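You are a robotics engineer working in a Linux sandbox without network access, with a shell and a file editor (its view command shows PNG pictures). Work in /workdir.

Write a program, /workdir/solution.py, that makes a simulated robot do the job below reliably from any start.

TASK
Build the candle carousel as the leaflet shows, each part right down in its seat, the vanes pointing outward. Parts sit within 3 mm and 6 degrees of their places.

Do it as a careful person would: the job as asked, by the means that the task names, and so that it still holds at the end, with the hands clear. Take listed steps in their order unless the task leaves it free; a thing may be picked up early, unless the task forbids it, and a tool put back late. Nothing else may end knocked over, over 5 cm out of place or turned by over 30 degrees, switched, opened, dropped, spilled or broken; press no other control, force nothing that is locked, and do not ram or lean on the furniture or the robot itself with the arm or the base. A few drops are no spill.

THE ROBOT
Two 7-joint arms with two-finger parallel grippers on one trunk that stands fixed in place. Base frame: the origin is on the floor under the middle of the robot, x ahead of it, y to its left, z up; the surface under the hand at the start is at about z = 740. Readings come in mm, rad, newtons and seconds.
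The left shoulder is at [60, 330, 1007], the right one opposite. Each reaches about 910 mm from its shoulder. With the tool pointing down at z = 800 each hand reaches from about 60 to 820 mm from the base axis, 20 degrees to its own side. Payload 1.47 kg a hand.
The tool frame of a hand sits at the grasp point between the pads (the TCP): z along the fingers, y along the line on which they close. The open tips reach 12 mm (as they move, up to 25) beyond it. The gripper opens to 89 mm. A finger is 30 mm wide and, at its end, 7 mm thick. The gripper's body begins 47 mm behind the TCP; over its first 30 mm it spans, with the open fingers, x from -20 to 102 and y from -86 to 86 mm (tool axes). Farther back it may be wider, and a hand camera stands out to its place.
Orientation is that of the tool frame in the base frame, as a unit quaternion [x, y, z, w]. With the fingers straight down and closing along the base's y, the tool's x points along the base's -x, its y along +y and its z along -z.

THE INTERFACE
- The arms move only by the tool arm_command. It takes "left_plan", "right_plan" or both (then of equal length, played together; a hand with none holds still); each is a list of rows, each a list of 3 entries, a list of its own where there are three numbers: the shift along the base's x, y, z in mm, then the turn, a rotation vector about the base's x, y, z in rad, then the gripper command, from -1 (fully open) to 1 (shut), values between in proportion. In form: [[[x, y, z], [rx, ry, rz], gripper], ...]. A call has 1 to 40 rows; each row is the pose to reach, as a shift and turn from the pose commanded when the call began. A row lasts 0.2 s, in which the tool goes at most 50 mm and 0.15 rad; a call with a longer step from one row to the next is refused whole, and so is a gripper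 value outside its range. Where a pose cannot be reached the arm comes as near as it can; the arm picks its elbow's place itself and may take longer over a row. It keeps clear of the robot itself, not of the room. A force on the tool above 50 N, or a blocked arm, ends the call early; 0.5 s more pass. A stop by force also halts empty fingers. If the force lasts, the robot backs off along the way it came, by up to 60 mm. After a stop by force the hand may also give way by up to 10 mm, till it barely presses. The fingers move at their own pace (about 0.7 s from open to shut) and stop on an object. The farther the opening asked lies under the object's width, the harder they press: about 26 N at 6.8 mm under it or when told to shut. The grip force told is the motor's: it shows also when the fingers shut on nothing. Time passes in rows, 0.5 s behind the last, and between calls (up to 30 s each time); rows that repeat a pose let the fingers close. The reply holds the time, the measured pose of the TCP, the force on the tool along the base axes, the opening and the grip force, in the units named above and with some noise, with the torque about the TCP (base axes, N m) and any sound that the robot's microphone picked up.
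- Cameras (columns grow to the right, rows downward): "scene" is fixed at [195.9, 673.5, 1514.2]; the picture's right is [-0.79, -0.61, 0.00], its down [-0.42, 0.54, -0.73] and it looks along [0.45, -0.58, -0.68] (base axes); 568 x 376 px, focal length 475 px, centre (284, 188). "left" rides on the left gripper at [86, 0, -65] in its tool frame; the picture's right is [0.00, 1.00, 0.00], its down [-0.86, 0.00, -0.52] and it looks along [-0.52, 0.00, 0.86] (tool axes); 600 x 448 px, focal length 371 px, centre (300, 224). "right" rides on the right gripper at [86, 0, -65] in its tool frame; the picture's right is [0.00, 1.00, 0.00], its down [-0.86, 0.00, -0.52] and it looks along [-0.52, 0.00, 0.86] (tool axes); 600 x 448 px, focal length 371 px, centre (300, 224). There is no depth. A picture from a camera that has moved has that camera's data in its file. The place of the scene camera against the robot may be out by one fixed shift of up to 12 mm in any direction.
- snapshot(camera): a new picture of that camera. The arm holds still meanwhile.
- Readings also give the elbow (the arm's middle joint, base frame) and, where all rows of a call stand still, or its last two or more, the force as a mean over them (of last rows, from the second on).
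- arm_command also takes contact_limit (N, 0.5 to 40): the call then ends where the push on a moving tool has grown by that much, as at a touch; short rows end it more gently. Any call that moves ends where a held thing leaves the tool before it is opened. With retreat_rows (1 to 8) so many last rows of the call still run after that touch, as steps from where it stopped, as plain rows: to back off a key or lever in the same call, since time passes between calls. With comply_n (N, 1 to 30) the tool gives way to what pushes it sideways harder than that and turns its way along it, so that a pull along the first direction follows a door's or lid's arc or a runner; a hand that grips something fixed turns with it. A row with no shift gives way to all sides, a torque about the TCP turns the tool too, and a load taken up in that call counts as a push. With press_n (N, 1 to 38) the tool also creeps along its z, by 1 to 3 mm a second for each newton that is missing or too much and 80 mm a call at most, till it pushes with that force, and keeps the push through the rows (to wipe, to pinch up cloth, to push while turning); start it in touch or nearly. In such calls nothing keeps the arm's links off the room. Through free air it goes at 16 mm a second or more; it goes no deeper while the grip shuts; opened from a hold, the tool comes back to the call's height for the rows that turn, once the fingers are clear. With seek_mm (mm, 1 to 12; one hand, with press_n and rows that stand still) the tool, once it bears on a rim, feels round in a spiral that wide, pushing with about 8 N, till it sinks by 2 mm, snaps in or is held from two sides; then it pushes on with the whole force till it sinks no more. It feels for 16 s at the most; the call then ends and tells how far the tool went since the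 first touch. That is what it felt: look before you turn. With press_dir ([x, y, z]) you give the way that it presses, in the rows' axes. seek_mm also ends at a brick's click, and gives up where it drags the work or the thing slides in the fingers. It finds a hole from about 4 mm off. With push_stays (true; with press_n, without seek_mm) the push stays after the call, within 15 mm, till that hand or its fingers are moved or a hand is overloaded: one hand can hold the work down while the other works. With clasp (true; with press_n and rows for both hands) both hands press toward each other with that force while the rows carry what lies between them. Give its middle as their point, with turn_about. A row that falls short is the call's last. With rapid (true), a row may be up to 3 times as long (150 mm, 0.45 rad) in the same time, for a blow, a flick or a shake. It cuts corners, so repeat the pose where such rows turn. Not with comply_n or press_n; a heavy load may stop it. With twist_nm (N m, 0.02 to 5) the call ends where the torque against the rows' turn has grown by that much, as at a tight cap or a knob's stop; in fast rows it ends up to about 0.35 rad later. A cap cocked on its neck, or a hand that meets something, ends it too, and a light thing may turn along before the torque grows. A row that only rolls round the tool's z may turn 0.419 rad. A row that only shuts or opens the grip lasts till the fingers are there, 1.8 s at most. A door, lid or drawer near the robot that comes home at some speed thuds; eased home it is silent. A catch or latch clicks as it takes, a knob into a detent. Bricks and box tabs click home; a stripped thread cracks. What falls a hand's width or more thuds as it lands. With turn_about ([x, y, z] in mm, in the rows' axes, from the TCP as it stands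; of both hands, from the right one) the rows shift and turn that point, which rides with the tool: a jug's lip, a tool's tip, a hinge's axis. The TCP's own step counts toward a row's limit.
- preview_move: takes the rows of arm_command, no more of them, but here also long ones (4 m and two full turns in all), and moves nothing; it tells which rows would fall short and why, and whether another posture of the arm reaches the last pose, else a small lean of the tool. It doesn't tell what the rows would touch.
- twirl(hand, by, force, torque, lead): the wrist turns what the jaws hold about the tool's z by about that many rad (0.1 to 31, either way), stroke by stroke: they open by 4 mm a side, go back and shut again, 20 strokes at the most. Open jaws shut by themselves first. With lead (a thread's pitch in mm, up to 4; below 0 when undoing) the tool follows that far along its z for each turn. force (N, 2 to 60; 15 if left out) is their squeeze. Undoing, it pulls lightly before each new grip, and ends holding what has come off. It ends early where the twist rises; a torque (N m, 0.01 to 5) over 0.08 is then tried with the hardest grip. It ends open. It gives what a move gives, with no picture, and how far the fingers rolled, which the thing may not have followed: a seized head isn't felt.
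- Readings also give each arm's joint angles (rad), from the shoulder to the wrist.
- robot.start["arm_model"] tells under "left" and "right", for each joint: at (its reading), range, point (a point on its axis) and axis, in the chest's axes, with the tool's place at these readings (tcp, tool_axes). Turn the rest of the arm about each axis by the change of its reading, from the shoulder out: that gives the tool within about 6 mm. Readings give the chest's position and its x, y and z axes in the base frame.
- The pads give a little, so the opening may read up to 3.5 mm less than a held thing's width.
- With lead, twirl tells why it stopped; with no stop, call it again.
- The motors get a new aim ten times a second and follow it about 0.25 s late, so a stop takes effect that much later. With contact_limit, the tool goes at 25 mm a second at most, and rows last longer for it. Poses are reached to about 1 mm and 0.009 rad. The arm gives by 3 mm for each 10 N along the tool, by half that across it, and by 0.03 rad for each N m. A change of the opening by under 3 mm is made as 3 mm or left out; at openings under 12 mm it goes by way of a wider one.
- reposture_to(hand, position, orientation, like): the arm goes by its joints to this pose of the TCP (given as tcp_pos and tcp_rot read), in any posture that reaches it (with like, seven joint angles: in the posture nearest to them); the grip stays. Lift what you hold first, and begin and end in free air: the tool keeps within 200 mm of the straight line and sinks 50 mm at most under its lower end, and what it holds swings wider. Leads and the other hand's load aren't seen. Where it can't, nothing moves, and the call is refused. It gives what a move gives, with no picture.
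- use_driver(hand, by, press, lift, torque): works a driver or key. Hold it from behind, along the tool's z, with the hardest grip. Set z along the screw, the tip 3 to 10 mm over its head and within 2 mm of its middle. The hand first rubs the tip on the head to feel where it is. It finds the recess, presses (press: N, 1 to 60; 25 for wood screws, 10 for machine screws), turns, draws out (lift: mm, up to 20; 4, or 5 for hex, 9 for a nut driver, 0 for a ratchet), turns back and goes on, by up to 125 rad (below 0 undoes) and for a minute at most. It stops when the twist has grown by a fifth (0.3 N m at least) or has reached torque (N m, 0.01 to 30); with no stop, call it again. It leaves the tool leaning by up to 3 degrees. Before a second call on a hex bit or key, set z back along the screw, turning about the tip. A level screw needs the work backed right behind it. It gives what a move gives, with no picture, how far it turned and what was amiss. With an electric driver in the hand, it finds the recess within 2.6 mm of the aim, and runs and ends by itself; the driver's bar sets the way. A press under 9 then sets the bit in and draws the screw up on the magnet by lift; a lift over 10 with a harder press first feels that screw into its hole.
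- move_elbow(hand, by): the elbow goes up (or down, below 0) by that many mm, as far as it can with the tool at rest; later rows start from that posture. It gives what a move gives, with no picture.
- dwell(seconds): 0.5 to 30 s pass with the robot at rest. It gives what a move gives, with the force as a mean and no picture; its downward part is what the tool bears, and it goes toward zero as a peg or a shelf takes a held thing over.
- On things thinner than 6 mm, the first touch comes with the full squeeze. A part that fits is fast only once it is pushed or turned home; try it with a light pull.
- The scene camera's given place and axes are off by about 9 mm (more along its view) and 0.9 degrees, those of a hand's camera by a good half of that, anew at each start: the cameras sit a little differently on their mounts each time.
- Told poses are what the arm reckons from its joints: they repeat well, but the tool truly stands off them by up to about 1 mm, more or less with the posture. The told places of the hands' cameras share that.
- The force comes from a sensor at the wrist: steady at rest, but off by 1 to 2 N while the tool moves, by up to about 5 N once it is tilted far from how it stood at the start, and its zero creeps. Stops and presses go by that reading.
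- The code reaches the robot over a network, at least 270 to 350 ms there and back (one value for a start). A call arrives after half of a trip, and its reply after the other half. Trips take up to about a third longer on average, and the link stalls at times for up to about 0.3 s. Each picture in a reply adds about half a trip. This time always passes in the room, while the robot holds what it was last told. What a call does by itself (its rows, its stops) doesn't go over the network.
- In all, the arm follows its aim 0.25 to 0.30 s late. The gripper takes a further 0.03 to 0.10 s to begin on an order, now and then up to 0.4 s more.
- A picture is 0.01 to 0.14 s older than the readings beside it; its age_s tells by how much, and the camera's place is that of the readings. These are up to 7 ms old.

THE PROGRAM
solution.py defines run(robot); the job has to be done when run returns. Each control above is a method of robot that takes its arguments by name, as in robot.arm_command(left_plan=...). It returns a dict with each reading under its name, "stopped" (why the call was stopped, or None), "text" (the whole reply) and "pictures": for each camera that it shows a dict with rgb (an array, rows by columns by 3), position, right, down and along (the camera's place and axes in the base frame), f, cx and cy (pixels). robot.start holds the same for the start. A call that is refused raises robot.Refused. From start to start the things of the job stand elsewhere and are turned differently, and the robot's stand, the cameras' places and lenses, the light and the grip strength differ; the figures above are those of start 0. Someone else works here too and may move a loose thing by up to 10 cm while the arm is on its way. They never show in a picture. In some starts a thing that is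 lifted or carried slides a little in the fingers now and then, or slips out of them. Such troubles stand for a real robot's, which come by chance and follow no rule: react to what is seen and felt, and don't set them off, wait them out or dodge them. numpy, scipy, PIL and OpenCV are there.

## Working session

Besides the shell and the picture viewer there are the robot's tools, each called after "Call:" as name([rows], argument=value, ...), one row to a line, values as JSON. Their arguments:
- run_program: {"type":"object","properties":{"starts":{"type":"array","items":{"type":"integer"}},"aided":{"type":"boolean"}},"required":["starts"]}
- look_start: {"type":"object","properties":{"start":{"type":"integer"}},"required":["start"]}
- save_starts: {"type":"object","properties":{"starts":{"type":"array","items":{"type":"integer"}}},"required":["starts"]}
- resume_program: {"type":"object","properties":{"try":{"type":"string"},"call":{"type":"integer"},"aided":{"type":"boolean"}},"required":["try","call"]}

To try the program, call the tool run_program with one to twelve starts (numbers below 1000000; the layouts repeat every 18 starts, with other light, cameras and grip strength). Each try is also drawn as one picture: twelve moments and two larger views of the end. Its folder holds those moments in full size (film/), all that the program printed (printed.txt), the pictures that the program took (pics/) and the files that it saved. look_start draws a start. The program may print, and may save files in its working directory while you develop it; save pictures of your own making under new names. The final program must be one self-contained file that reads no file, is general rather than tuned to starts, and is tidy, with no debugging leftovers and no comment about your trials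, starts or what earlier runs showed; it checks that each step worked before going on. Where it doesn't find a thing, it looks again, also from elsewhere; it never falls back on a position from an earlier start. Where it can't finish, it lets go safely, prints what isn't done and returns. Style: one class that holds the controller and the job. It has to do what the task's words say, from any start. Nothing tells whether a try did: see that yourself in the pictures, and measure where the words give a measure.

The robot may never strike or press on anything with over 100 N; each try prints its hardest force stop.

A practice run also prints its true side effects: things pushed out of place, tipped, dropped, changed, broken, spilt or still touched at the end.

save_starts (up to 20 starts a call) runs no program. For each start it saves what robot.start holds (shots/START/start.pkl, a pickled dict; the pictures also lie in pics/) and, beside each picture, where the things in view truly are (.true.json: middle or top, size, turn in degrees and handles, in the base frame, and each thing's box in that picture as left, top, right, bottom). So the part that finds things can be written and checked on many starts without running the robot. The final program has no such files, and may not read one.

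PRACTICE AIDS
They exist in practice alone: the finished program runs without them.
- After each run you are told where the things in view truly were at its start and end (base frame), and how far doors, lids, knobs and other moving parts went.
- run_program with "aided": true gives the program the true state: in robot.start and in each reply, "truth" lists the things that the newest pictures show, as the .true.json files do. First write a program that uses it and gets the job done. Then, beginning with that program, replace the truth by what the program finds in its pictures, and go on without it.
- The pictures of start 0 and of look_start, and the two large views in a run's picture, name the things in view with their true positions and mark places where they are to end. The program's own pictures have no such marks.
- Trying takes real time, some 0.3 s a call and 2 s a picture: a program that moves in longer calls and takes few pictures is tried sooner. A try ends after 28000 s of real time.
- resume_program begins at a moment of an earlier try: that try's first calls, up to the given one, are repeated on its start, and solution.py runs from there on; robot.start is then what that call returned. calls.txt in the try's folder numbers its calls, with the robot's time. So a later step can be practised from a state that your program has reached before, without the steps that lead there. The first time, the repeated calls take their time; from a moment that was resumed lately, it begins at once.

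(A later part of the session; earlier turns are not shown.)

```bash
cd /workdir; cat src/c_vision.py src/d_search.py
```

```text
# ---------------------------------------------------------------- pictures

FOCAL, CENTRE = 370.6, np.array([299.5, 223.5])
MOUNT = shift(86.3, 0, -64.5) @ turn("y", -31.13) @ turn("z", 90)
TABLE_GREY = 140.0
# Colour clusters: middle and spread of log lightness, log red/green and log green/blue, with the table as grey.
TINTS = {
    "table": [(4.95, 0.0, 0.0, 0.17, 0.025, 0.03), (4.35, 0.0, 0.0, 0.3, 0.04, 0.045)],
    "white": [(5.4, 0.01, 0.01, 0.11, 0.025, 0.03)],
    "paper": [(5.2, 0.04, 0.085, 0.12, 0.025, 0.03), (4.92, 0.06, 0.13, 0.14, 0.025, 0.035)],
    "brown": [(3.71, 0.45, 0.31, 0.35, 0.08, 0.09), (4.48, 0.37, 0.26, 0.15, 0.04, 0.05), (4.62, 0.3, 0.2, 0.16, 0.05, 0.04)],
    "wood": [(4.45, 0.35, 0.49, 0.22, 0.05, 0.06), (4.76, 0.27, 0.42, 0.13, 0.04, 0.05),
             (5.04, 0.18, 0.36, 0.11, 0.035, 0.045), (5.23, 0.11, 0.28, 0.11, 0.035, 0.05)],
    "brass": [(3.72, 0.55, 1.1, 0.25, 0.13, 0.26), (4.25, 0.39, 1.03, 0.25, 0.08, 0.24),
              (4.73, 0.26, 0.87, 0.14, 0.05, 0.1), (5.1, 0.12, 0.64, 0.16, 0.06, 0.12)],
    "red": [(3.75, 1.5, 0.13, 0.3, 0.22, 0.07), (4.42, 1.07, 0.04, 0.16, 0.12, 0.06), (4.72, 0.72, 0.03, 0.2, 0.17, 0.05)],
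    "green": [(3.85, -0.68, 0.6, 0.25, 0.14, 0.12)],
    "dark": [(2.9, 0.2, 0.04, 0.3, 0.3, 0.08)],
}
TINT_NAMES = np.array([name for name, clusters in TINTS.items() for _ in clusters])
TINT_FORMS = np.vstack(list(TINTS.values())).astype(np.float32)


def tints(rgb):
    """For each pixel, the chance that it belongs to each colour cluster."""
    log = np.log(np.maximum(rgb, 0) + 12)
    score = -np.log(TINT_FORMS[:, 3:]).sum(1)
    for k, value in enumerate((log.mean(-1), log[..., 0] - log[..., 1], log[..., 1] - log[..., 2])):
        score = score - 4 * np.log1p(((value[..., None] - TINT_FORMS[:, k]) / TINT_FORMS[:, k + 3]) ** 2 / 7)
    chance = np.exp(score - score.max(-1, keepdims=True))
    return chance / chance.sum(-1, keepdims=True)


def project(points):
    return points[..., :2] / np.maximum(points[..., 2:], 1.0) * FOCAL + CENTRE


def in_picture(pixels, border=5):
    return (abs(pixels - CENTRE) < CENTRE - border).all(-1)


def in_camera(item, view):
    return inv(located(view.hand.camera, view)) @ located(item, view)


def contour(flat, points, step):
    """Evenly spaced points on the convex outline that the points have in a projection, and its outward normals."""
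    first = cv2.convexHull(flat.astype(np.float32), returnPoints=False)[:, 0]
    second = np.roll(first, -1)
    sides = flat[second] - flat[first]
    lengths = norm(sides, axis=1) + 1e-9
    ends = np.cumsum(lengths)
    count = int(np.clip(ends[-1] / step, 8, 300))
    along = (np.arange(count) + 0.5) * ends[-1] / count
    k = np.searchsorted(ends, along)
    rest = ((ends[k] - along) / lengths[k])[:, None]
    return points[first[k]] * rest + points[second[k]] * (1 - rest), sides[k, ::-1] * (1, -1) / lengths[k, None]


def first_hits(view, things, pixels):
    """Depth and colour of the nearest piece that each pixel looks at, and the id of the thing it belongs to."""
    depth, colour, owner = np.full(len(pixels), np.inf), np.full(len(pixels), "", "U8"), np.zeros(len(pixels), int)
    rays = np.c_[(pixels - CENTRE) / FOCAL, np.ones(len(pixels))]
    for item in things:
        pose = in_camera(item, view)
        eye = inv(pose)[:3, 3]
        for part in item.pieces:
            corners = project(apply(pose, part.points))
            near = np.flatnonzero(((pixels >= corners.min(0)) & (pixels <= corners.max(0))).all(1))
            if len(near):
                slope = rays[near] @ pose[:3, :3] @ part.planes[:, :3].T + 1e-12
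                reach = -(part.planes[:, :3] @ eye + part.planes[:, 3]) / slope
                enter, leave = np.where(slope < 0, reach, 0).max(1), np.where(slope > 0, reach, np.inf).min(1)
                front = enter - 1.5 * (part.colour == "dark")
                hit = (enter < leave) & (front < depth[near])
                depth[near[hit]], colour[near[hit]], owner[near[hit]] = front[hit], part.colour, id(item)
    return depth, colour, owner


def outline(view, item, others):
    """The points of a thing's outlines that should show against another colour."""
    pose, rows = in_camera(item, view), [np.zeros((0, 6))]
    for k, part in enumerate(item.pieces):
        corners = apply(pose, part.points)
        if part.traced and corners[:, 2].min() > 5:
            points, normals = contour(project(corners), part.points, 3)
            rows.append(np.c_[points, normals, np.full(len(points), k)])
    rows = np.vstack(rows)
    rows = rows[in_picture(project(apply(pose, rows[:, :3])))]
    seen, normals, index = apply(pose, rows[:, :3]), rows[:, 3:5], rows[:, 5].astype(int)
    own = np.array([part.colour for part in item.pieces])[index]
    things = [item] + [other for other in others + [view.fingers] if other is not item]
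    both = np.vstack([project(seen) - 2.5 * normals, project(seen) + 2.5 * normals])
    (_, depth), (inner, outer), (owner, _) = (np.split(values, 2) for values in first_hits(view, things, both))
    keep = (owner == id(item)) & (inner == own) & (outer != own) & (outer != "black") & (depth > seen[:, 2] - 4)
    return SimpleNamespace(view=view, item=item, points=rows[keep, :3], normals=normals[keep], index=index[keep],
                           colour=own[keep], beyond=outer[keep])


def find_edges(trace, width):
    """Seeks each outline point's edge across the outline, within so many pixels."""
    seen = apply(in_camera(trace.item, trace.view), trace.points)
    trace.slack = np.clip(0.65 * FOCAL / np.median(seen[:, 2]), 1.3, 3) if trace.item.kind != "fingers" else 1.3
    pixels, width = project(seen), max(width, round(trace.slack + 0.7))
    offsets = np.arange(-width - 3, width + 3.1, 0.5)
    spots = (pixels[:, None] + offsets[:, None] * trace.normals[:, None]).astype(np.float32)
    strips = cv2.remap(trace.view.image, spots, None, cv2.INTER_LINEAR, borderMode=cv2.BORDER_REPLICATE)
    mirroring = trace.item.kind == "spindle"
    own = np.isin(TINT_NAMES, ["dark"] + ["brown", "wood"] * mirroring + [part.colour for part in trace.item.pieces])
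    match = (tints(strips) * (own & (trace.beyond[:, None] != TINT_NAMES))[:, None]).sum(-1)
    if mirroring:
        unlike = np.clip(norm(strips - strips[:, -3:].mean(1, keepdims=True), axis=-1) / 30 - 0.3, 0, 1)
        match = np.where(trace.beyond[:, None] == "", np.maximum(match, unlike), match)
    lightness = 2.0 * (trace.colour == "white") - np.isin(trace.colour, ("dark", "black"))
    match = np.where(lightness[:, None], lightness[:, None] * np.log(strips.sum(-1) + 30), match)
    change = norm(strips[:, 4:-8] - strips[:, 8:-4], axis=-1)
    fall = match[:, 2:-10] - match[:, 10:-2]
    merit = np.clip(fall, 0, 0.6) * np.sqrt(change) * np.exp(-0.3 * (offsets[6:-6] / width) ** 2)
    row, best = np.arange(len(pixels)), merit.argmax(1)
    window = strips[row[:, None], best[:, None] + np.arange(1, 12)]
    across = window[:, :2].mean(1) - window[:, -2:].mean(1)
    slope = np.maximum(-np.diff(np.einsum("ijk,ik->ij", window, across)), 0) ** 2
    offset = offsets[best + 6] + slope @ (np.arange(10) / 2 - 2.25) / (slope.sum(1) + 1e-9)
    trace.edges = pixels + offset[:, None] * trace.normals
    trace.found = (fall[row, best] > 0.25) & (change[row, best] > 6)


def misses(trace):
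    """How far each outline point lies from its edge, and how that changes with the point's place before the camera."""
    seen = apply(in_camera(trace.item, trace.view), trace.points)
    slope = np.c_[trace.normals, -(trace.normals * seen[:, :2]).sum(1) / seen[:, 2]] * FOCAL / seen[:, 2:]
    return ((project(seen) - trace.edges) * trace.normals).sum(1), slope, seen


def freedom(item, shifts, degrees, pivot=None):
    """How far a thing may be off its pose, along and about the axes of a pivot frame (else its parent's, at its origin)."""
    pivot = shift(*item.pose[:3, 3]) if pivot is None else pivot
    spread = np.r_[np.broadcast_to(shifts, 3), np.radians(np.broadcast_to(degrees, 3))]
    return SimpleNamespace(item=item, spread=spread, pivot=pivot, rest=inv(pivot) @ item.pose)


def fit(views, freedoms, traced, others, widths=(8, 4, 2)):
    """Moves the free things till the outlines of the traced ones lie on the edges in the pictures."""
    steps, prior = np.zeros((len(freedoms), 6)), np.concatenate([free.spread + 1e-6 for free in freedoms]) ** -2.0
    for width in widths:
        traces = [outline(view, view.fingers if item == "fingers" else item, others) for view in views for item in traced]
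        traces = [trace for trace in traces if len(trace.points)]
        for trace in traces:
            find_edges(trace, width)
        for scale in (width / 2, width / 3, width / 4, width / 4):
            normal, pull = np.diag(prior), -prior * steps.ravel()
            for trace in traces:
                miss, slope, seen = misses(trace)
                jac = np.zeros((len(miss), len(freedoms), 6))
                camera = trace.view.hand.camera
                for k, free in enumerate(freedoms):
                    sign = any(free.item is link for link in lineage(trace.item)) - (free.item is camera)
                    if sign:
                        axes = in_camera(free.item, trace.view) @ inv(free.rest)
                        lever = np.cross(seen - axes[:3, 3], slope)
                        jac[:, k] = sign * np.c_[slope @ axes[:3, :3], lever @ axes[:3, :3]]
                jac = jac.reshape(len(miss), -1)
                weight = trace.found / (1 + (miss / max(scale, trace.slack / 2.6)) ** 2) / max(scale, 1.5) ** 2
                # Blur and glare may swell or shrink a whole outline a little, which tells nothing about the pose.
                swell = weight / np.sqrt(weight.sum() + 0.5 ** -2)
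                normal += jac.T @ (jac * weight[:, None]) - np.outer(swell @ jac, swell @ jac)
                pull -= jac.T @ (miss * weight) - (swell @ jac) * (swell @ miss)
            steps += np.linalg.solve(normal, pull).reshape(-1, 6)
            for free, step in zip(freedoms, steps):
                free.item.pose = free.pivot @ screw(step) @ free.rest
    return traces


def align_tip(view, item, pivot):
    """Swings a held rod about the pivot's y till its tip lies where it shows against a plain ground."""
    end, root = project(apply(in_camera(item, view), np.array([(0, 0, 0), (0, 0, 30)])))
    along, steps = (end - root) / norm(end - root), np.arange(-26, 26, 0.5)
    spots = end + steps[:, None, None] * along + np.outer((-1.5, 0, 1.5, -12, 12), along[::-1] * (1, -1))
    strips = cv2.remap(view.image, spots.astype(np.float32), None, cv2.INTER_LINEAR, borderMode=cv2.BORDER_REPLICATE)
    unlike = norm(strips[:, :3, None] - strips[:, None, 3:], axis=-1).min(2).mean(1)
    near = np.cumsum(np.minimum(unlike, 24) - 12).argmax()
    fall = np.maximum(-np.gradient(unlike), 0) ** 2 * (abs(steps - steps[near] + 1) < 3)
    if abs(steps[near]) < 18:
        poses = [pivot @ turn("y", angle) @ inv(pivot) @ item.pose for angle in np.arange(-6, 6, 0.05)]
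        reach = (project(apply(inv(view.hand.camera.pose) @ np.array(poses), item.pieces[0].points)) - end) @ along
        item.pose = poses[abs(reach.max(1) - fall @ steps / (fall.sum() + 1e-9)).argmin()]


def support(traces, item):
    """The share of a thing's visible outline that lies on edges (small pieces count more), and its length in points."""
    hits = total = count = 0
    for trace in traces:
        if trace.item is item:
            weight = np.bincount(trace.index)[trace.index] ** -0.5
            hits += weight @ (trace.found & (abs(misses(trace)[0]) < trace.slack))
            total, count = total + weight.sum(), count + len(weight)
    return hits / max(total, 1e-9), count


# ---------------------------------------------------------------- finding things

CELL, CORNER, GRID = 2.0, np.array([220.0, -760.0]), (400, 760)
FIXTURES = {"leaflet": 1, "vane rack": 2, "candle rack": 1, "pillar rack": 1, "tree rack": 1}
PARTS = {"turntable": 1, "tree": 3, "pillar": 2, "beam": 1, "spindle": 1, "candle": 4, "hub": 1, "vane": 6}


def vane_rest(height, pitch, roll):
    return shift(z=height) @ turn("y", pitch) @ turn("x", roll), 360


# The ways in which a thing may rest: its pose over the table, and the turn after which it looks the same.
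RESTS = {
    "leaflet": [(turn("z", -45), 90)], "base": [(shift(), 180)], "vane rack": [(shift(), 180)], "candle rack": [(shift(), 180)],
    "pillar rack": [(shift(), 180)], "tree rack": [(shift(), 180)], "turntable": [(shift(), 120)],
    "tree": [(shift(), 1)], "pillar": [(shift(z=17), 1)], "beam": [(shift(), 180)], "spindle": [(shift(z=4), 1)],
    "candle": [(shift(z=4), 1)], "hub": [(shift(), 60)],
    "vane": [vane_rest(22.6, 4, 0), vane_rest(11.7, 7.7, -38.9), vane_rest(12.3, 9.5, -30)],
}
FALLEN = {
    "tree": [(shift(z=15.5) @ turn("y", 100.6), 360), (shift(z=11.35) @ turn("y", 90), 360)],
    "pillar": [(shift(z=9) @ turn("y", 90), 180), (shift(), 1)], "spindle": [(shift(z=2.7) @ turn("y", 87.7), 360)],
    "candle": [(shift(z=6.75) @ turn("y", 90), 360), (shift(), 1)], "beam": [(shift(z=12) @ turn("x", 90), 180)],
    "vane": [vane_rest(8.8, 0, -60.8), vane_rest(5.5, -6.9, -81.9), vane_rest(5.7, -8.3, 90), vane_rest(11.3, 0, 131.2),
             vane_rest(16, 5.6, 147), vane_rest(12.3, 0, 166.6)],
}


def middle(kind):
    points = np.vstack([part.points for part in SHAPES[kind]])
    return (points.min(0) + points.max(0)) / 2


def centre(item):
    return apply(located(item), middle(item.kind)[None])[0]


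def depth_in(item, points):
    """How deep each point lies in a thing; below zero outside it."""
    local = apply(inv(located(item)), points)
    return np.max([-(local @ part.planes[:, :3].T + part.planes[:, 3]).max(1) for part in item.pieces], 0)


def probes(kind, rest):
    """Points that show a resting thing's main colour, and points beside it or in its holes that don't."""
    item, inside, outside = thing(kind, rest), [], []
    for part in item.pieces:
        points = apply(rest, part.points)
        size = np.ptp(points, axis=0)
        if part.colour == item.pieces[0].colour and part.traced:
            rim, normals = contour(points[:, :2], points, max(size[:2].max() / 8, 5))
            if size[2] > 2 * size[:2].max():
                rim[:, 2] = points[:, 2].min() + size[2] * np.linspace(0.2, 0.9, len(rim))
            margin = np.c_[normals, np.zeros(len(rim))] * max(size[:2].max() / 40, 2.5)
            inside.append(rim - margin)
            outside.append(rim + 1.8 * margin)
        elif part.flat and part.colour != "white":
            outside.append(np.tile(points.mean(0), (2, 1)))
    return np.vstack(inside), np.vstack(outside)


def colour_layers(view, known):
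    """For each colour, where a picture shows it and where that counts: not on the fingers or on known things of that colour."""
    chances, layers = tints(view.image), {}
    for name in set(TINT_NAMES):
        free = np.ones(view.image.shape[:2], np.float32)
        for item in [view.fingers, *known]:
            for part in item.pieces:
                if part.colour in (name, "black", "paper"):
                    corners = project(apply(in_camera(item, view), part.points))
                    cv2.fillConvexPoly(free, cv2.convexHull(corners.clip(-9999, 9999).astype(np.int32)), 0)
        free = cv2.erode(free, np.ones((3, 3)))
        layers[name] = (255 * np.dstack([chances[..., TINT_NAMES == name].sum(-1) * free, free])).astype(np.uint8)
    return layers


def colour_map(views, colour, height, known=()):
    """Over the table's grid: how well the pictures agree that there is this colour at this height."""
    total = np.zeros(GRID[::-1] + (2,), np.float32)
    lens = np.array([[FOCAL, 0, CENTRE[0]], [0, FOCAL, CENTRE[1]], [0, 0, 1]])
    for view in views:
        view.layers = view.layers or colour_layers(view, known)
        pose = inv(located(view.hand.camera, view)) @ shift(*CORNER, height) @ np.diag([CELL, CELL, 1, 1])
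        total += cv2.warpPerspective(view.layers[colour], lens @ pose[:3, [0, 1, 3]], GRID,
                                     flags=cv2.INTER_LINEAR | cv2.WARP_INVERSE_MAP)
    return (total[..., 0] / np.maximum(total[..., 1], 128)).T.copy()


def table_top(views):
    """The low and the high corner of the rectangle that the table's grey fills."""
    grey, corners = colour_map(views, "table", TABLE) + colour_map(views, "white", TABLE), []
    for profile in (np.percentile(grey, 60, axis=1), np.percentile(grey, 70, axis=0)):
        total = np.cumsum(profile - 0.35)
        end = np.argmax(total - np.minimum.accumulate(total))
        corners.append((total[:end + 1].argmin(), end))
    return CORNER + CELL * np.transpose(corners)


def on_table(table, points, margin=0):
    return ((points[..., :2] > table[0] + margin) & (points[..., :2] < table[1] - margin)).all(-1)


def guesses(views, kind, rest, period, maps, table, known=()):
    """The poses in this rest at which the colours fit best, each with its score."""
    colour = SHAPES[kind][0].colour
    rest = shift(*-apply(rest, middle(kind)[None])[0, :2], TABLE) @ rest
    inside, outside = probes(kind, rest)
    points = np.vstack([inside, outside])
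    weights = np.r_[np.full(len(inside), 1 / len(inside)), np.full(len(outside), -1 / len(outside))]
    levels = (np.round(np.r_[points[:, 2], np.median(inside[:, 2])] / 5) * 5).astype(int)
    for level in set(levels):
        if (colour, level) not in maps:
            maps[colour, level] = colour_map(views, colour, level, known)
    reach = norm(points[:, :2], axis=1).max()
    stride, least = 1 + int(reach / 70), 0.06 if kind == "spindle" else 0.15
    cells = np.argwhere(cv2.blur(maps[colour, levels[-1]], (int(reach / 4) + 1,) * 2)[::stride, ::stride] > least) * stride
    cells = cells[on_table(table, CORNER + CELL * cells, -10)]
    yaws = np.arange(0, period, np.clip(250 / reach, 3, 10))
    scores, index = np.zeros((len(yaws), len(cells)), np.float32), cells @ (GRID[1], 1)
    for score, yaw in zip(scores, yaws):
        offsets = np.round(apply(turn("z", yaw), points)[:, :2] / CELL).astype(int) @ (GRID[1], 1)
        for offset, level, weight in zip(offsets, levels, weights):
            score += weight * maps[colour, level].take(index + offset, mode="clip")
    best, found = scores.max(0), []
    while len(cells) and best.max() > 0.2 and len(found) < 30:
        k = best.argmax()
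        found.append((best[k], shift(*CORNER + CELL * cells[k]) @ turn("z", yaws[scores[:, k].argmax()]) @ rest))
        best[norm(cells - cells[k], axis=1) * CELL < max(12, reach / 2)] = 0
    return found


def overlaps(item, others):
    """Whether a thing would share its room with one of the others; parts may stand in racks."""
    points = item.pieces[0].points
    heart = (points.min(0) + points.max(0)) / 2
    core = apply(located(item), np.vstack([heart + share * (points - heart) for share in (0.1, 0.3, 0.5, 0.7)]))
    return any((depth_in(other, core) > -1).mean() > 0.3 or other.kind == item.kind and other.parent is None
               and norm((centre(other) - centre(item)) * (1, 1, 0.3)) < 13 for other in others)


def best_views(views, item):
    """The views that show most of a thing's outline."""
    showing = [view for view in views if in_picture(project(apply(in_camera(item, view), item.pieces[0].points))).any()]
    return sorted(showing, key=lambda view: -len(outline(view, item, []).points))[:4]


def discover(views, wanted, known, table, fallen=False):
    """Finds up to the wanted number of each kind in the pictures, besides the known things."""
    maps, checked, found = {}, [], []
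    for kind, count in wanted.items():
        rests = RESTS[kind] + FALLEN.get(kind, []) * fallen
        for raised in (0, 11, 22) if fallen else (0,):
            options = [guess for rest, period in rests for guess in guesses(views, kind, shift(z=raised) @ rest, period, maps, table, known)]
            options = [(score, thing(kind, pose)) for score, pose in sorted(options, key=lambda guess: -guess[0])]
            for score, item in [option for option in options if raised or not overlaps(option[1], known)][:count + 4 + 2 * len(rests)]:
                lean = 12 if raised else {"vane": 1, "spindle": 1.5, "pillar": 0.4}.get(kind, 0.05)
                free = freedom(item, (5, 5, 8 if raised else 0.05), (lean, lean, 8), shift(*centre(item)))
                share, length = support(fit(best_views(views, item), [free], [item], known, (10,) * bool(raised) + (6, 3, 2)), item)
                item.info = (round(float(score), 2), round(share, 2), length, raised)
                if share > (0.45 if fallen else 0.4) and length > 15:
                    checked.append((2 * share + score - 0.15 * bool(raised), item))
    for _, item in sorted(checked, key=lambda pair: -pair[0]):
        if sum(other.kind == item.kind for other in found) < wanted[item.kind] and not overlaps(item, known + found):
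            found.append(item)
    return found
```

```bash
cd /workdir; cat src/e_plan.py; cat dev/wrap.py
```

```text
# ---------------------------------------------------------------- reach and room

def read_arm(model, chest):
    """An arm's joint axes in the base frame."""
    return SimpleNamespace(
        at=np.array(model["at"]), limits=np.array(model["range"]).T, points=apply(chest, np.array(model["point"])),
        axes=np.array(model["axis"]) @ chest[:3, :3].T / norm(model["axis"], axis=1)[:, None],
        tool=chest @ frame(Rotation.from_matrix(np.transpose(model["tool_axes"])).as_matrix(), model["tcp"]))


def forward(arm, angles):
    """Tool poses, joint axes and joint points for rows of joint angles."""
    pose, axes, points = np.eye(4)[None].repeat(len(angles), 0), [], []
    for axis, point, angle in zip(arm.axes, arm.points, (angles - arm.at).T):
        axes.append(pose[:, :3, :3] @ axis)
        points.append(pose[:, :3, :3] @ point + pose[:, :3, 3])
        rotation = Rotation.from_rotvec(angle[:, None] * axis).as_matrix()
        pose = pose @ frame(rotation, point - rotation @ point)
    return pose @ arm.tool, np.stack(axes, 1), np.stack(points, 1)


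def inverse(arm, side, poses, seeds=None):
    """Joint angles that reach the poses with the elbow up (or near the seeds), and whether they do."""
    if seeds is None:
        out = (poses @ shift(z=-250))[:, :2, 3] - arm.points[0, :2]
        bearing = -side * np.arctan2(out[:, 1], out[:, 0])
        seeds = np.tile([0, 0.3, 0, 1.6, 0, 1.2, 0], (len(poses), 1))
        seeds[:, 0] = bearing
        seeds[:, 1] = (norm(out, axis=1) - 420) / 350
        seeds[:, 3] = 2.0 - seeds[:, 1]
        reached, axes, _ = forward(arm, seeds)
        relative = Rotation.from_matrix(np.swapaxes(reached[:, :3, :3], 1, 2) @ poses[:, :3, :3]).as_quat(canonical=True)
        seeds[:, 6] = 2 * np.arctan2(relative[:, 2], relative[:, 3]) * np.sign(axes[0, 6] @ reached[0, :3, 2])
    low, high = arm.limits[0] + 0.2, arm.limits[1] - 0.2
    low[3] = 0.62
    angles = np.clip(seeds, low, high)
    for _ in range(25):
        reached, axes, points = forward(arm, angles)
        error = gap(reached, poses) / [300, 300, 300, 1, 1, 1]
        if abs(error).max() < 2e-4:
            break
        jac = np.concatenate([np.cross(axes, reached[:, None, :3, 3] - points) / 300, axes], 2)
        free = np.ones_like(angles)
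        for _ in range(2):
            j = jac * free[..., None]
            step = (j @ np.linalg.solve(np.swapaxes(j, 1, 2) @ j + 0.002 * np.eye(6), error[..., None]))[..., 0]
            free = ~((angles >= high) & (step > 0) | (angles <= low) & (step < 0)) * free
        angles = np.clip(angles + step * 0.4 / np.maximum(0.4, abs(step).max(1, keepdims=True)), low, high)
    return angles, norm(error, axis=1) < 0.003


def awkwardness(angles):
    """A cost for a stretched or swivelled elbow, and for a wrist that is straight or near its end."""
    return (9 * np.maximum(0.95 - angles[..., 3], 0) + 5 * np.maximum(abs(angles[..., 6]) - 2.55, 0)
            + 7 * np.maximum(0.35 - abs(angles[..., 5]), 0) + 1.5 * abs(angles[..., 2]) + 0.3 * abs(angles[..., 4]))


@cache
def cloud(kind):
    """Points on the surface of a kind of thing."""
    spacing, found = {"leaflet": 12, "base": 4}.get(kind, 3), []
    for part in SHAPES[kind]:
        for a, b, c in [] if part.flat else part.points[ConvexHull(part.points).simplices]:
            steps = np.linspace(0, 1, int(max(norm(b - a), norm(c - a), norm(c - b)) / spacing * 1.5) + 2)
            u, v = (grid.reshape(-1, 1) for grid in np.meshgrid(steps, steps))
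            found.append(a + u * (b - a) + u * v * (c - b))
    points = np.vstack(found)
    cells = np.round(points / spacing).astype(int)
    outermost = np.argsort(-norm(points - points.mean(0), axis=1))
    return points[outermost[np.unique(cells[outermost], axis=0, return_index=True)[1]]]


def clouds(things):
    return np.vstack([np.zeros((0, 3))] + [apply(located(item), cloud(item.kind)) for item in things])


def hand_boxes(opening, narrowest):
    """The gripper as boxes in the tool frame, mirrored in y: low corner, high corner and the margin to keep."""
    end, half = tip(opening), opening / 2
    return np.array([
        (-15.7, narrowest / 2, end - 38, 15.7, half + 7, tip(narrowest), 0.5),
        (-7.5, half, end - 38, 7.5, half + 14, end - 10, 1.5), (-15, half, -47, 15, half + 20, end - 30, 3),
        (-15, half, -47, 15, half + 28, end - 38, 3), (-15, half, -77, 15, half + 46, end - 55, 3),
        (-21, 0, -77, 21, 51, -47, 5), (-30, 0, -105, 30, 51, -77, 6), (-42, 0, -250, 42, 51, -105, 6),
        (-62, 0, -125, -30, 22, -76, 6), (72, 0, -105, 114, 14, -56, 8), (35, 0, -128, 80, 10, -88, 8)])


def room(poses, boxes, points, floor=-np.inf):
    """For each pose, how far the boxes stay from the points and over the floor, beyond their margins (25 at most)."""
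    low, high, margin = boxes[:, :3], boxes[:, 3:6], boxes[:, 6]
    corners = np.array([block((a[0], b[0]), (-b[1], b[1]), (a[2], b[2])) for a, b in zip(low, high)])
    heights = (corners @ poses[:, None, 2, :3, None])[..., 0].min(-1) + poses[:, None, 2, 3]
    result = np.minimum((heights - margin).min(1) - floor, 25)
    points = points[points[:, 2] > heights.min() - 35]
    for k in np.flatnonzero(result > -1):
        local = apply(inv(poses[k]), points[points[:, 2] > heights[k].min() - 35])
        local[:, 1] = abs(local[:, 1])
        local = local[((local > low.min(0) - 35) & (local < high.max(0) + 35)).all(1), None]
        if len(local):
            apart = np.maximum(low - local, local - high)
            result[k] = min(result[k], (norm(np.maximum(apart, 0), axis=2) + np.minimum(apart.max(2), 0) - margin).min())
    return result


@cache
def part_boxes(kind):
    bounds = [(part.points.min(0), part.points.max(0), abs(part.points[:, 1]).max()) for part in SHAPES[kind] if not part.flat]
    return np.array([(low[0], 0, low[2], high[0], half, high[2], 2) for low, high, half in bounds])


def distance(points, start, end):
    """How near the nearest point comes to a straight stretch."""
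    share = np.clip((points - start) @ (end - start) / norm(end - start) ** 2, 0, 1)[:, None]
    return norm(points - start - share * (end - start), axis=1).min(initial=np.inf)


def link_room(arm, angles, points):
    """For each posture, how far the forearm and the wrist stay from the points."""
    poses, _, joints = forward(arm, angles)
    result = np.full(len(angles), 25.0)
    for k, (elbow, wrist, knuckle) in enumerate(zip(joints[:, 3], joints[:, 5], (poses @ shift(z=-247))[:, :3, 3])):
        near = points[points[:, 2] > min(elbow[2], wrist[2], knuckle[2]) - 95]
        result[k] = min(25, distance(near, elbow, wrist) - 68, distance(near, wrist, knuckle) - 68)
    return result


def spaced(poses, length, angle):
    """Indices into a dense path such that each step is at most that long and turns at most that far."""
    steps = gap(poses[:-1], poses[1:])
    along = np.r_[0, np.cumsum(np.maximum(norm(steps[:, :3], axis=1) / length, norm(steps[:, 3:], axis=1) / angle))]
    return np.searchsorted(along, np.linspace(0, along[-1], int(along[-1]) + 2)[1:] - 1e-9)


# ---------------------------------------------------------------- grasps and seats

def gripping(width, play, places, spins, *stretches):
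    """How a kind of part is gripped: its width there, the fingers' play before they shut, where along its x and how low
    they may reach, and the turns about its z after which it fits alike. If it lies, it is held somewhere along one of
    the stretches (from, to, width), of which only the first leaves its foot free."""
    return SimpleNamespace(width=width, play=play, places=places, spins=spins, stretches=stretches)


ROUND = tuple(range(0, 360, 15))
RODS = ("tree", "pillar", "spindle", "candle")
GRIPS = {
    "turntable": gripping(18, 12, [(0, 13)], ROUND),
    "tree": gripping(22.6, 8, [(0, 13.5)], ROUND, (14, 23, 22.6), (28, 35, 18.2)),
    "pillar": gripping(18, 10, [(0, 106)], ROUND, (85, 132, 18), (14, 85, 18)),
    "beam": gripping(24, 8, [(x, 2.5) for x in (0, 30, -30, 52, -52)], (0, 180)),
    "spindle": gripping(15.8, 10, [(0, 126.5)], ROUND, (127, 141, 15.8), (50, 105, 5.6)),
    "candle": gripping(13.5, 10, [(0, 38)], ROUND, (28, 60, 13.5), (2, 28, 13.5)),
    "hub": gripping(54.6, 10, [(0, 2.5)], ROUND),
    "vane": gripping(10, 5, [(16.5, 2), (12, 2), (12, 4)], (0,), (6, 30, 15), (45, 72, 37)),
}
# The leaflet's steps: the kind of part, what it sits on, how high over its seat it meets a rim, and its seats.
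STEPS = [
    ("turntable", "base", (8,), [shift(z=24.2)]),
    ("tree", "turntable", (9,), [shift(*at, 1) for at in TREE_HOLES]),
    ("pillar", "base", (13,), [shift(*at, 9) for at in PILLAR_HOLES]),
    ("beam", "base", (13,), [shift(z=142)]),
    ("spindle", "beam", (123, 23.2), [shift(z=-109)]),
    ("candle", "base", (15.5,), [shift(*at, 24.5) for at in CUPS]),
    ("hub", "spindle", (23,), [shift(z=141)]),
    ("vane", "hub", (11.2,), [shift(*VANE_HOLES[k], 16.5) @ turn("z", 60 * k) for k in (0, 3, 1, 4, 2, 5)]),
]
# How far the seated parts that carry others may be off, in mm and degrees.
PLAY = {"turntable": ((0.25, 0.25, 0), (0, 0, 4)), "beam": ((0.3, 0.3, 0), (0, 0, 0.2)), "hub": ((0.4, 0.4, 0.1), (1.5, 1.5, 5))}
# Where a part is tried round a hole, in mm: first along the camera's line of sight, where pictures tell least.
FEELING = [(0, 0), (1, 0), (-1, 0), (0, 1), (0, -1), (2, 0.5), (-2, -0.5), (-1.6, 1.3), (1.6, -1.3), (3.2, 0), (-3.2, 0),
           (0.5, 2.1), (-0.5, -2.1)]
# Where a hand stops to look the table over, as x, y, yaw and pitch on its own side.
STATIONS = [
    [(600, 130, 10, 0), (600, 400, 40, 0), (640, 420, 180, 31), (430, 420, 180, 31), (450, 150, 170, 31), (640, 150, 170, 31)],
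    [(400, 280, 180, 20), (540, 540, 190, 31), (690, 290, 180, 40), (550, 280, 180, 31), (600, 20, 150, 35)]]
HOVER, LIFT, RETREAT = 80, 50, 70
TALLEST = TABLE + 205
DEAR = 10  # A plan that costs more is worth looking beyond.
SQUEEZE, RISKY = 2.5, 20  # How far the gripper's margins may be cut into, and what that costs.


def grasp(cost, pose, width, play, spins, fit_for_seat=True):
    """A tool pose in a part's frame. The spins are turns about the part's z that give grasps as good."""
    return SimpleNamespace(cost=cost, pose=pose, width=width, play=play, spins=spins, fit_for_seat=fit_for_seat)


@cache
def square_grasps(kind):
    """Grasps from a part's top with the pads flat on it, cheapest first. A pitch above zero raises the camera."""
    grip, found = GRIPS[kind], []
    flips = (0, 180) if kind == "vane" else (0,)
    forms = [(flip / 70, flip, pitch, np.clip(pitch / 3, -9, 9) * (grip.spins == ROUND))
             for flip, pitch in product(flips, (0, 8, -8, 16, -16, 25, -25, 35, 45, 55))]
    if grip.spins == ROUND:
        forms += [(9, spin, pitch, 9 * np.sign(pitch)) for spin in (0, 5, 10) for pitch in (12, -12, 16, -16, 20, -20, 30, 40, 50)]
    for (k, (x, low)), (cost, spin, pitch, aside) in product(enumerate(grip.places), forms):
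        lift = (15.7 - abs(aside)) * abs(np.sin(np.radians(pitch)))
        pose = shift(x, 0, low + lift) @ turn("z", spin) @ DOWN @ turn("y", pitch) @ shift(aside, 0, -tip(grip.width))
        if room(pose[None], hand_boxes(grip.width + 3, grip.width + 3), cloud(kind))[0] > -0.3:
            cost += abs(pitch) / 12 + 0.3 * (pitch < 0) + 0.8 * k + 6 * (kind == "candle" and pitch > 35)
            found.append(grasp(cost, pose, grip.width, grip.play, grip.spins))
    return sorted(found, key=lambda option: option.cost)


def straddling_grasps(item, stretch):
    """Grasps across a lying part that stop just short of the table. A vane is so held by its stem's or blade's edges."""
    (start, end, width), vane, found = stretch, item.kind == "vane", []
    main, axis, points = stretch == GRIPS[item.kind].stretches[0], item.pose[:3, 0 if vane else 2], clouds([item])
    across = np.cross((0, 0, 1), axis) / norm(axis[:2])
    zone = apply(item.pose @ shift(z=5.75 * vane), np.zeros((1, 3))) + np.outer(np.arange(start, end), axis)
    floor, boxes = points[:, 2].min(), hand_boxes(width + 8, width)
    places = (8, 12, 16) if vane and main else range(-12, len(zone) + 15, 2) if main else np.linspace(-8, len(zone) + 8, 4)
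    leans, pitches = ((0, 15, -15, 28, -28), ()) if vane else ((0,), (-8, 55))
    for lean, flip, pitch in product(leans, (0, 180), (0, 15, -15, 25, -25, 35, -35, 45) + pitches):
        options = []
        for place in places:
            pose = frame(np.c_[axis, across, np.cross(axis, across)], zone[0] + place * axis) @ turn("x", lean) @ turn("z", flip)
            pose = pose @ DOWN @ turn("y", pitch) @ shift(z=-tip(width) - 20)
            pose = pose @ shift(z=min((room(pose[None], boxes[:1], zone[:0], floor + 0.8)[0]) / -pose[2, 2], 26))
            local, held = apply(inv(pose), zone), inv(item.pose) @ pose
            contact = np.sum((abs(local[:, 0]) < 14) & (local[:, 2] < tip(width) - 1.5))
            askew = vane and not main and abs((turn("x", -30) @ held)[2, 1]) > 0.3
            snag = max(-0.3 - room(pose[None], hand_boxes(width + 3, width + 3), points, floor)[0], 0)
            if contact >= 5 and not askew and snag <= 2 * overturned(item):
                lowest = apply(held, block((-15.7, 15.7), [0], [tip(width)]))[:, 2].min()
                fit_for_seat = main and not vane and lowest > start - 3.5
                cost = abs(pitch) / 25 + abs(lean) / 12 + max(14 - contact, 0) / 4 + (2 + 10 * vane) * (not main) + snag
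                options.append(grasp(cost + (not vane) * (1 - fit_for_seat - place / 100), held, width, 8, (0,), fit_for_seat))
        found += sorted(options, key=lambda option: option.cost)[:3 if vane and main else 2]
    return found


def grasps(item):
    """All grasps that come at a loose part from above."""
    stretches = GRIPS[item.kind].stretches if item.pose[2, 2] < 0.9 else ()
    found = [option for stretch in stretches for option in straddling_grasps(item, stretch)]
    return square_grasps(item.kind) * bool(item.pose[2, 2] > 0.6) + sorted(found, key=lambda option: option.cost)


def overturned(item):
    return item.kind == "vane" and item.pose[2, 2] < 0.6


def hover_height(seat):
    return seat.rims[0] + (20 if seat.kind == "spindle" else 40)


def upright(pose):
    """The pose turned to stand upright, with its heading kept."""
    return shift(*pose[:3, 3]) @ turn("z", np.degrees(np.arctan2(pose[1, 0], pose[0, 0])))


# ---------------------------------------------------------------- development wrapper
import pickle, time, traceback
np.set_printoptions(precision=2, suppress=True, linewidth=220)


DROP = dict(tree=0.5, vane=0.6, candle=0.3, pillar=0.25, spindle=0.25, beam=0.2, hub=0.2, turntable=0.2)
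PUSH = 0.5


class Dev(CarouselBuilder):
    def __init__(self, robot):
        self.log = open("log.txt", "w", buffering=1)
        self.count, self.t0 = 0, time.time()
        super().__init__(robot)
        self.rng = rng = np.random.default_rng(int(robot.start["pictures"]["scene"]["rgb"].sum()))
        self.drops, self.pending, self.push_kind = {kind: round(rng.uniform(0.05, 0.6), 2) for kind in PARTS if rng.random() < DROP.get(kind, 0)}, None, None
        self.note("drops", self.drops)

    def note(self, *words):
        def short(w):
            if isinstance(w, (float, np.floating)):
                return "%.2f" % w
            if isinstance(w, (tuple, list)):
                return "(" + " ".join(short(x) for x in w) + ")"
            if isinstance(w, np.ndarray) and w.shape == (6,):
                return str(np.r_[w[:3], np.degrees(w[3:])])
            return str(w)
        print("%.0f/%.0f p%d" % (self.readings["time"], time.time() - self.t0, self.count) + " c%d" % self.robot.calls, *map(short, words), file=self.log)

    def snap(self, hand):
        view = super().snap(hand)
        self.count += 1
        view.number = self.count
        index = {id(item): k for k, item in enumerate(self.things)}
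        pickle.dump(dict(hand=hand.name, tool=view.tool, image=np.clip(view.image, 0, 255).astype(np.uint8), opening=hand.opening,
                         camera=hand.camera.pose, truth=self.truth(), time=self.readings["time"],
                         things=[(t.kind, located(t), any(t is h.load for h in self.hands)) for t in self.things]), open("v%03d.pkl" % self.count, "wb"))
        for t in self.truth() or []:
            kind = t["name"].split()[-1]
            mine = [centre(item) for item in self.things if item.kind == kind]
            if mine and kind in PARTS or kind == "base" and mine:
                off = min((np.array(t["centre"]) - c for c in mine), key=norm)
                if norm(off) > (7.5 if kind == "vane" else 2.2):
                    self.note("   TRUTH", kind, t["centre"], "off", off, "tilt", t["tilt"])
        return view

    def pick(self, plan):
        super().pick(plan)
        self.pending = self.drops.pop(plan.item.kind, None) if self.rng.random() < (0.5 if plan.item.kind == "vane" else 1) else None

    def follow(self, hand, poses, **options):
        if self.pending is not None and hand.load and len(poses) > 3:
            k, self.pending = max(1, min(int(self.pending * len(poses)), 20)), None
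            rows = np.array(poses[:k + 2])
            plan = [[step[:3].tolist(), step[3:].tolist(), hand.grip if n < k - 1 else 1 - (hand.opening + 8) / 44.5] for n, step in enumerate(gap(hand.aim, rows))]
            self.readings = self.robot.arm_command(**{hand.name + "_plan": plan})
            self.read(hand)
            hand.aim = hand.pose
            self.note("TEST DROP", hand.load.kind, k, len(poses), centre(hand.load))
            self.push_kind = hand.load.kind if self.rng.random() < PUSH else None
            self.set_grip(hand, 0)
        return super().follow(hand, poses, **options)

    def plan_seating(self, items, seats):
        if self.push_kind == items[0].kind:
            self.push_kind, item = None, self.things[-1]
            if item.kind == items[0].kind:
                self.push_clear(item)
                raise RuntimeError("test push")
        return super().plan_seating(items, seats)

    def truth(self):
        return getattr(self.robot, "last_truth", None)


class Proxy:
    def __init__(self, robot):
        self.robot, self.start, self.Refused, self.calls = robot, robot.start, robot.Refused, 0
        self.record = open("calls.pkl", "wb")

    def __getattr__(self, name):
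        if name == "last_truth":
        method = getattr(self.robot, name)

        def call(**arguments):
            self.calls += 1
            reply = method(**arguments)
            if name == "snapshot":
                self.last_truth = reply.get("truth")
            pickle.dump((self.calls, name, {k: v for k, v in reply.items() if k != "pictures"}), self.record)
            self.record.flush()
            return reply
        return call


def run(robot):
    job = Dev(Proxy(robot))
    try:
        job.run()
    except Exception:
        job.note(traceback.format_exc())
        print(traceback.format_exc()[-300:])
```

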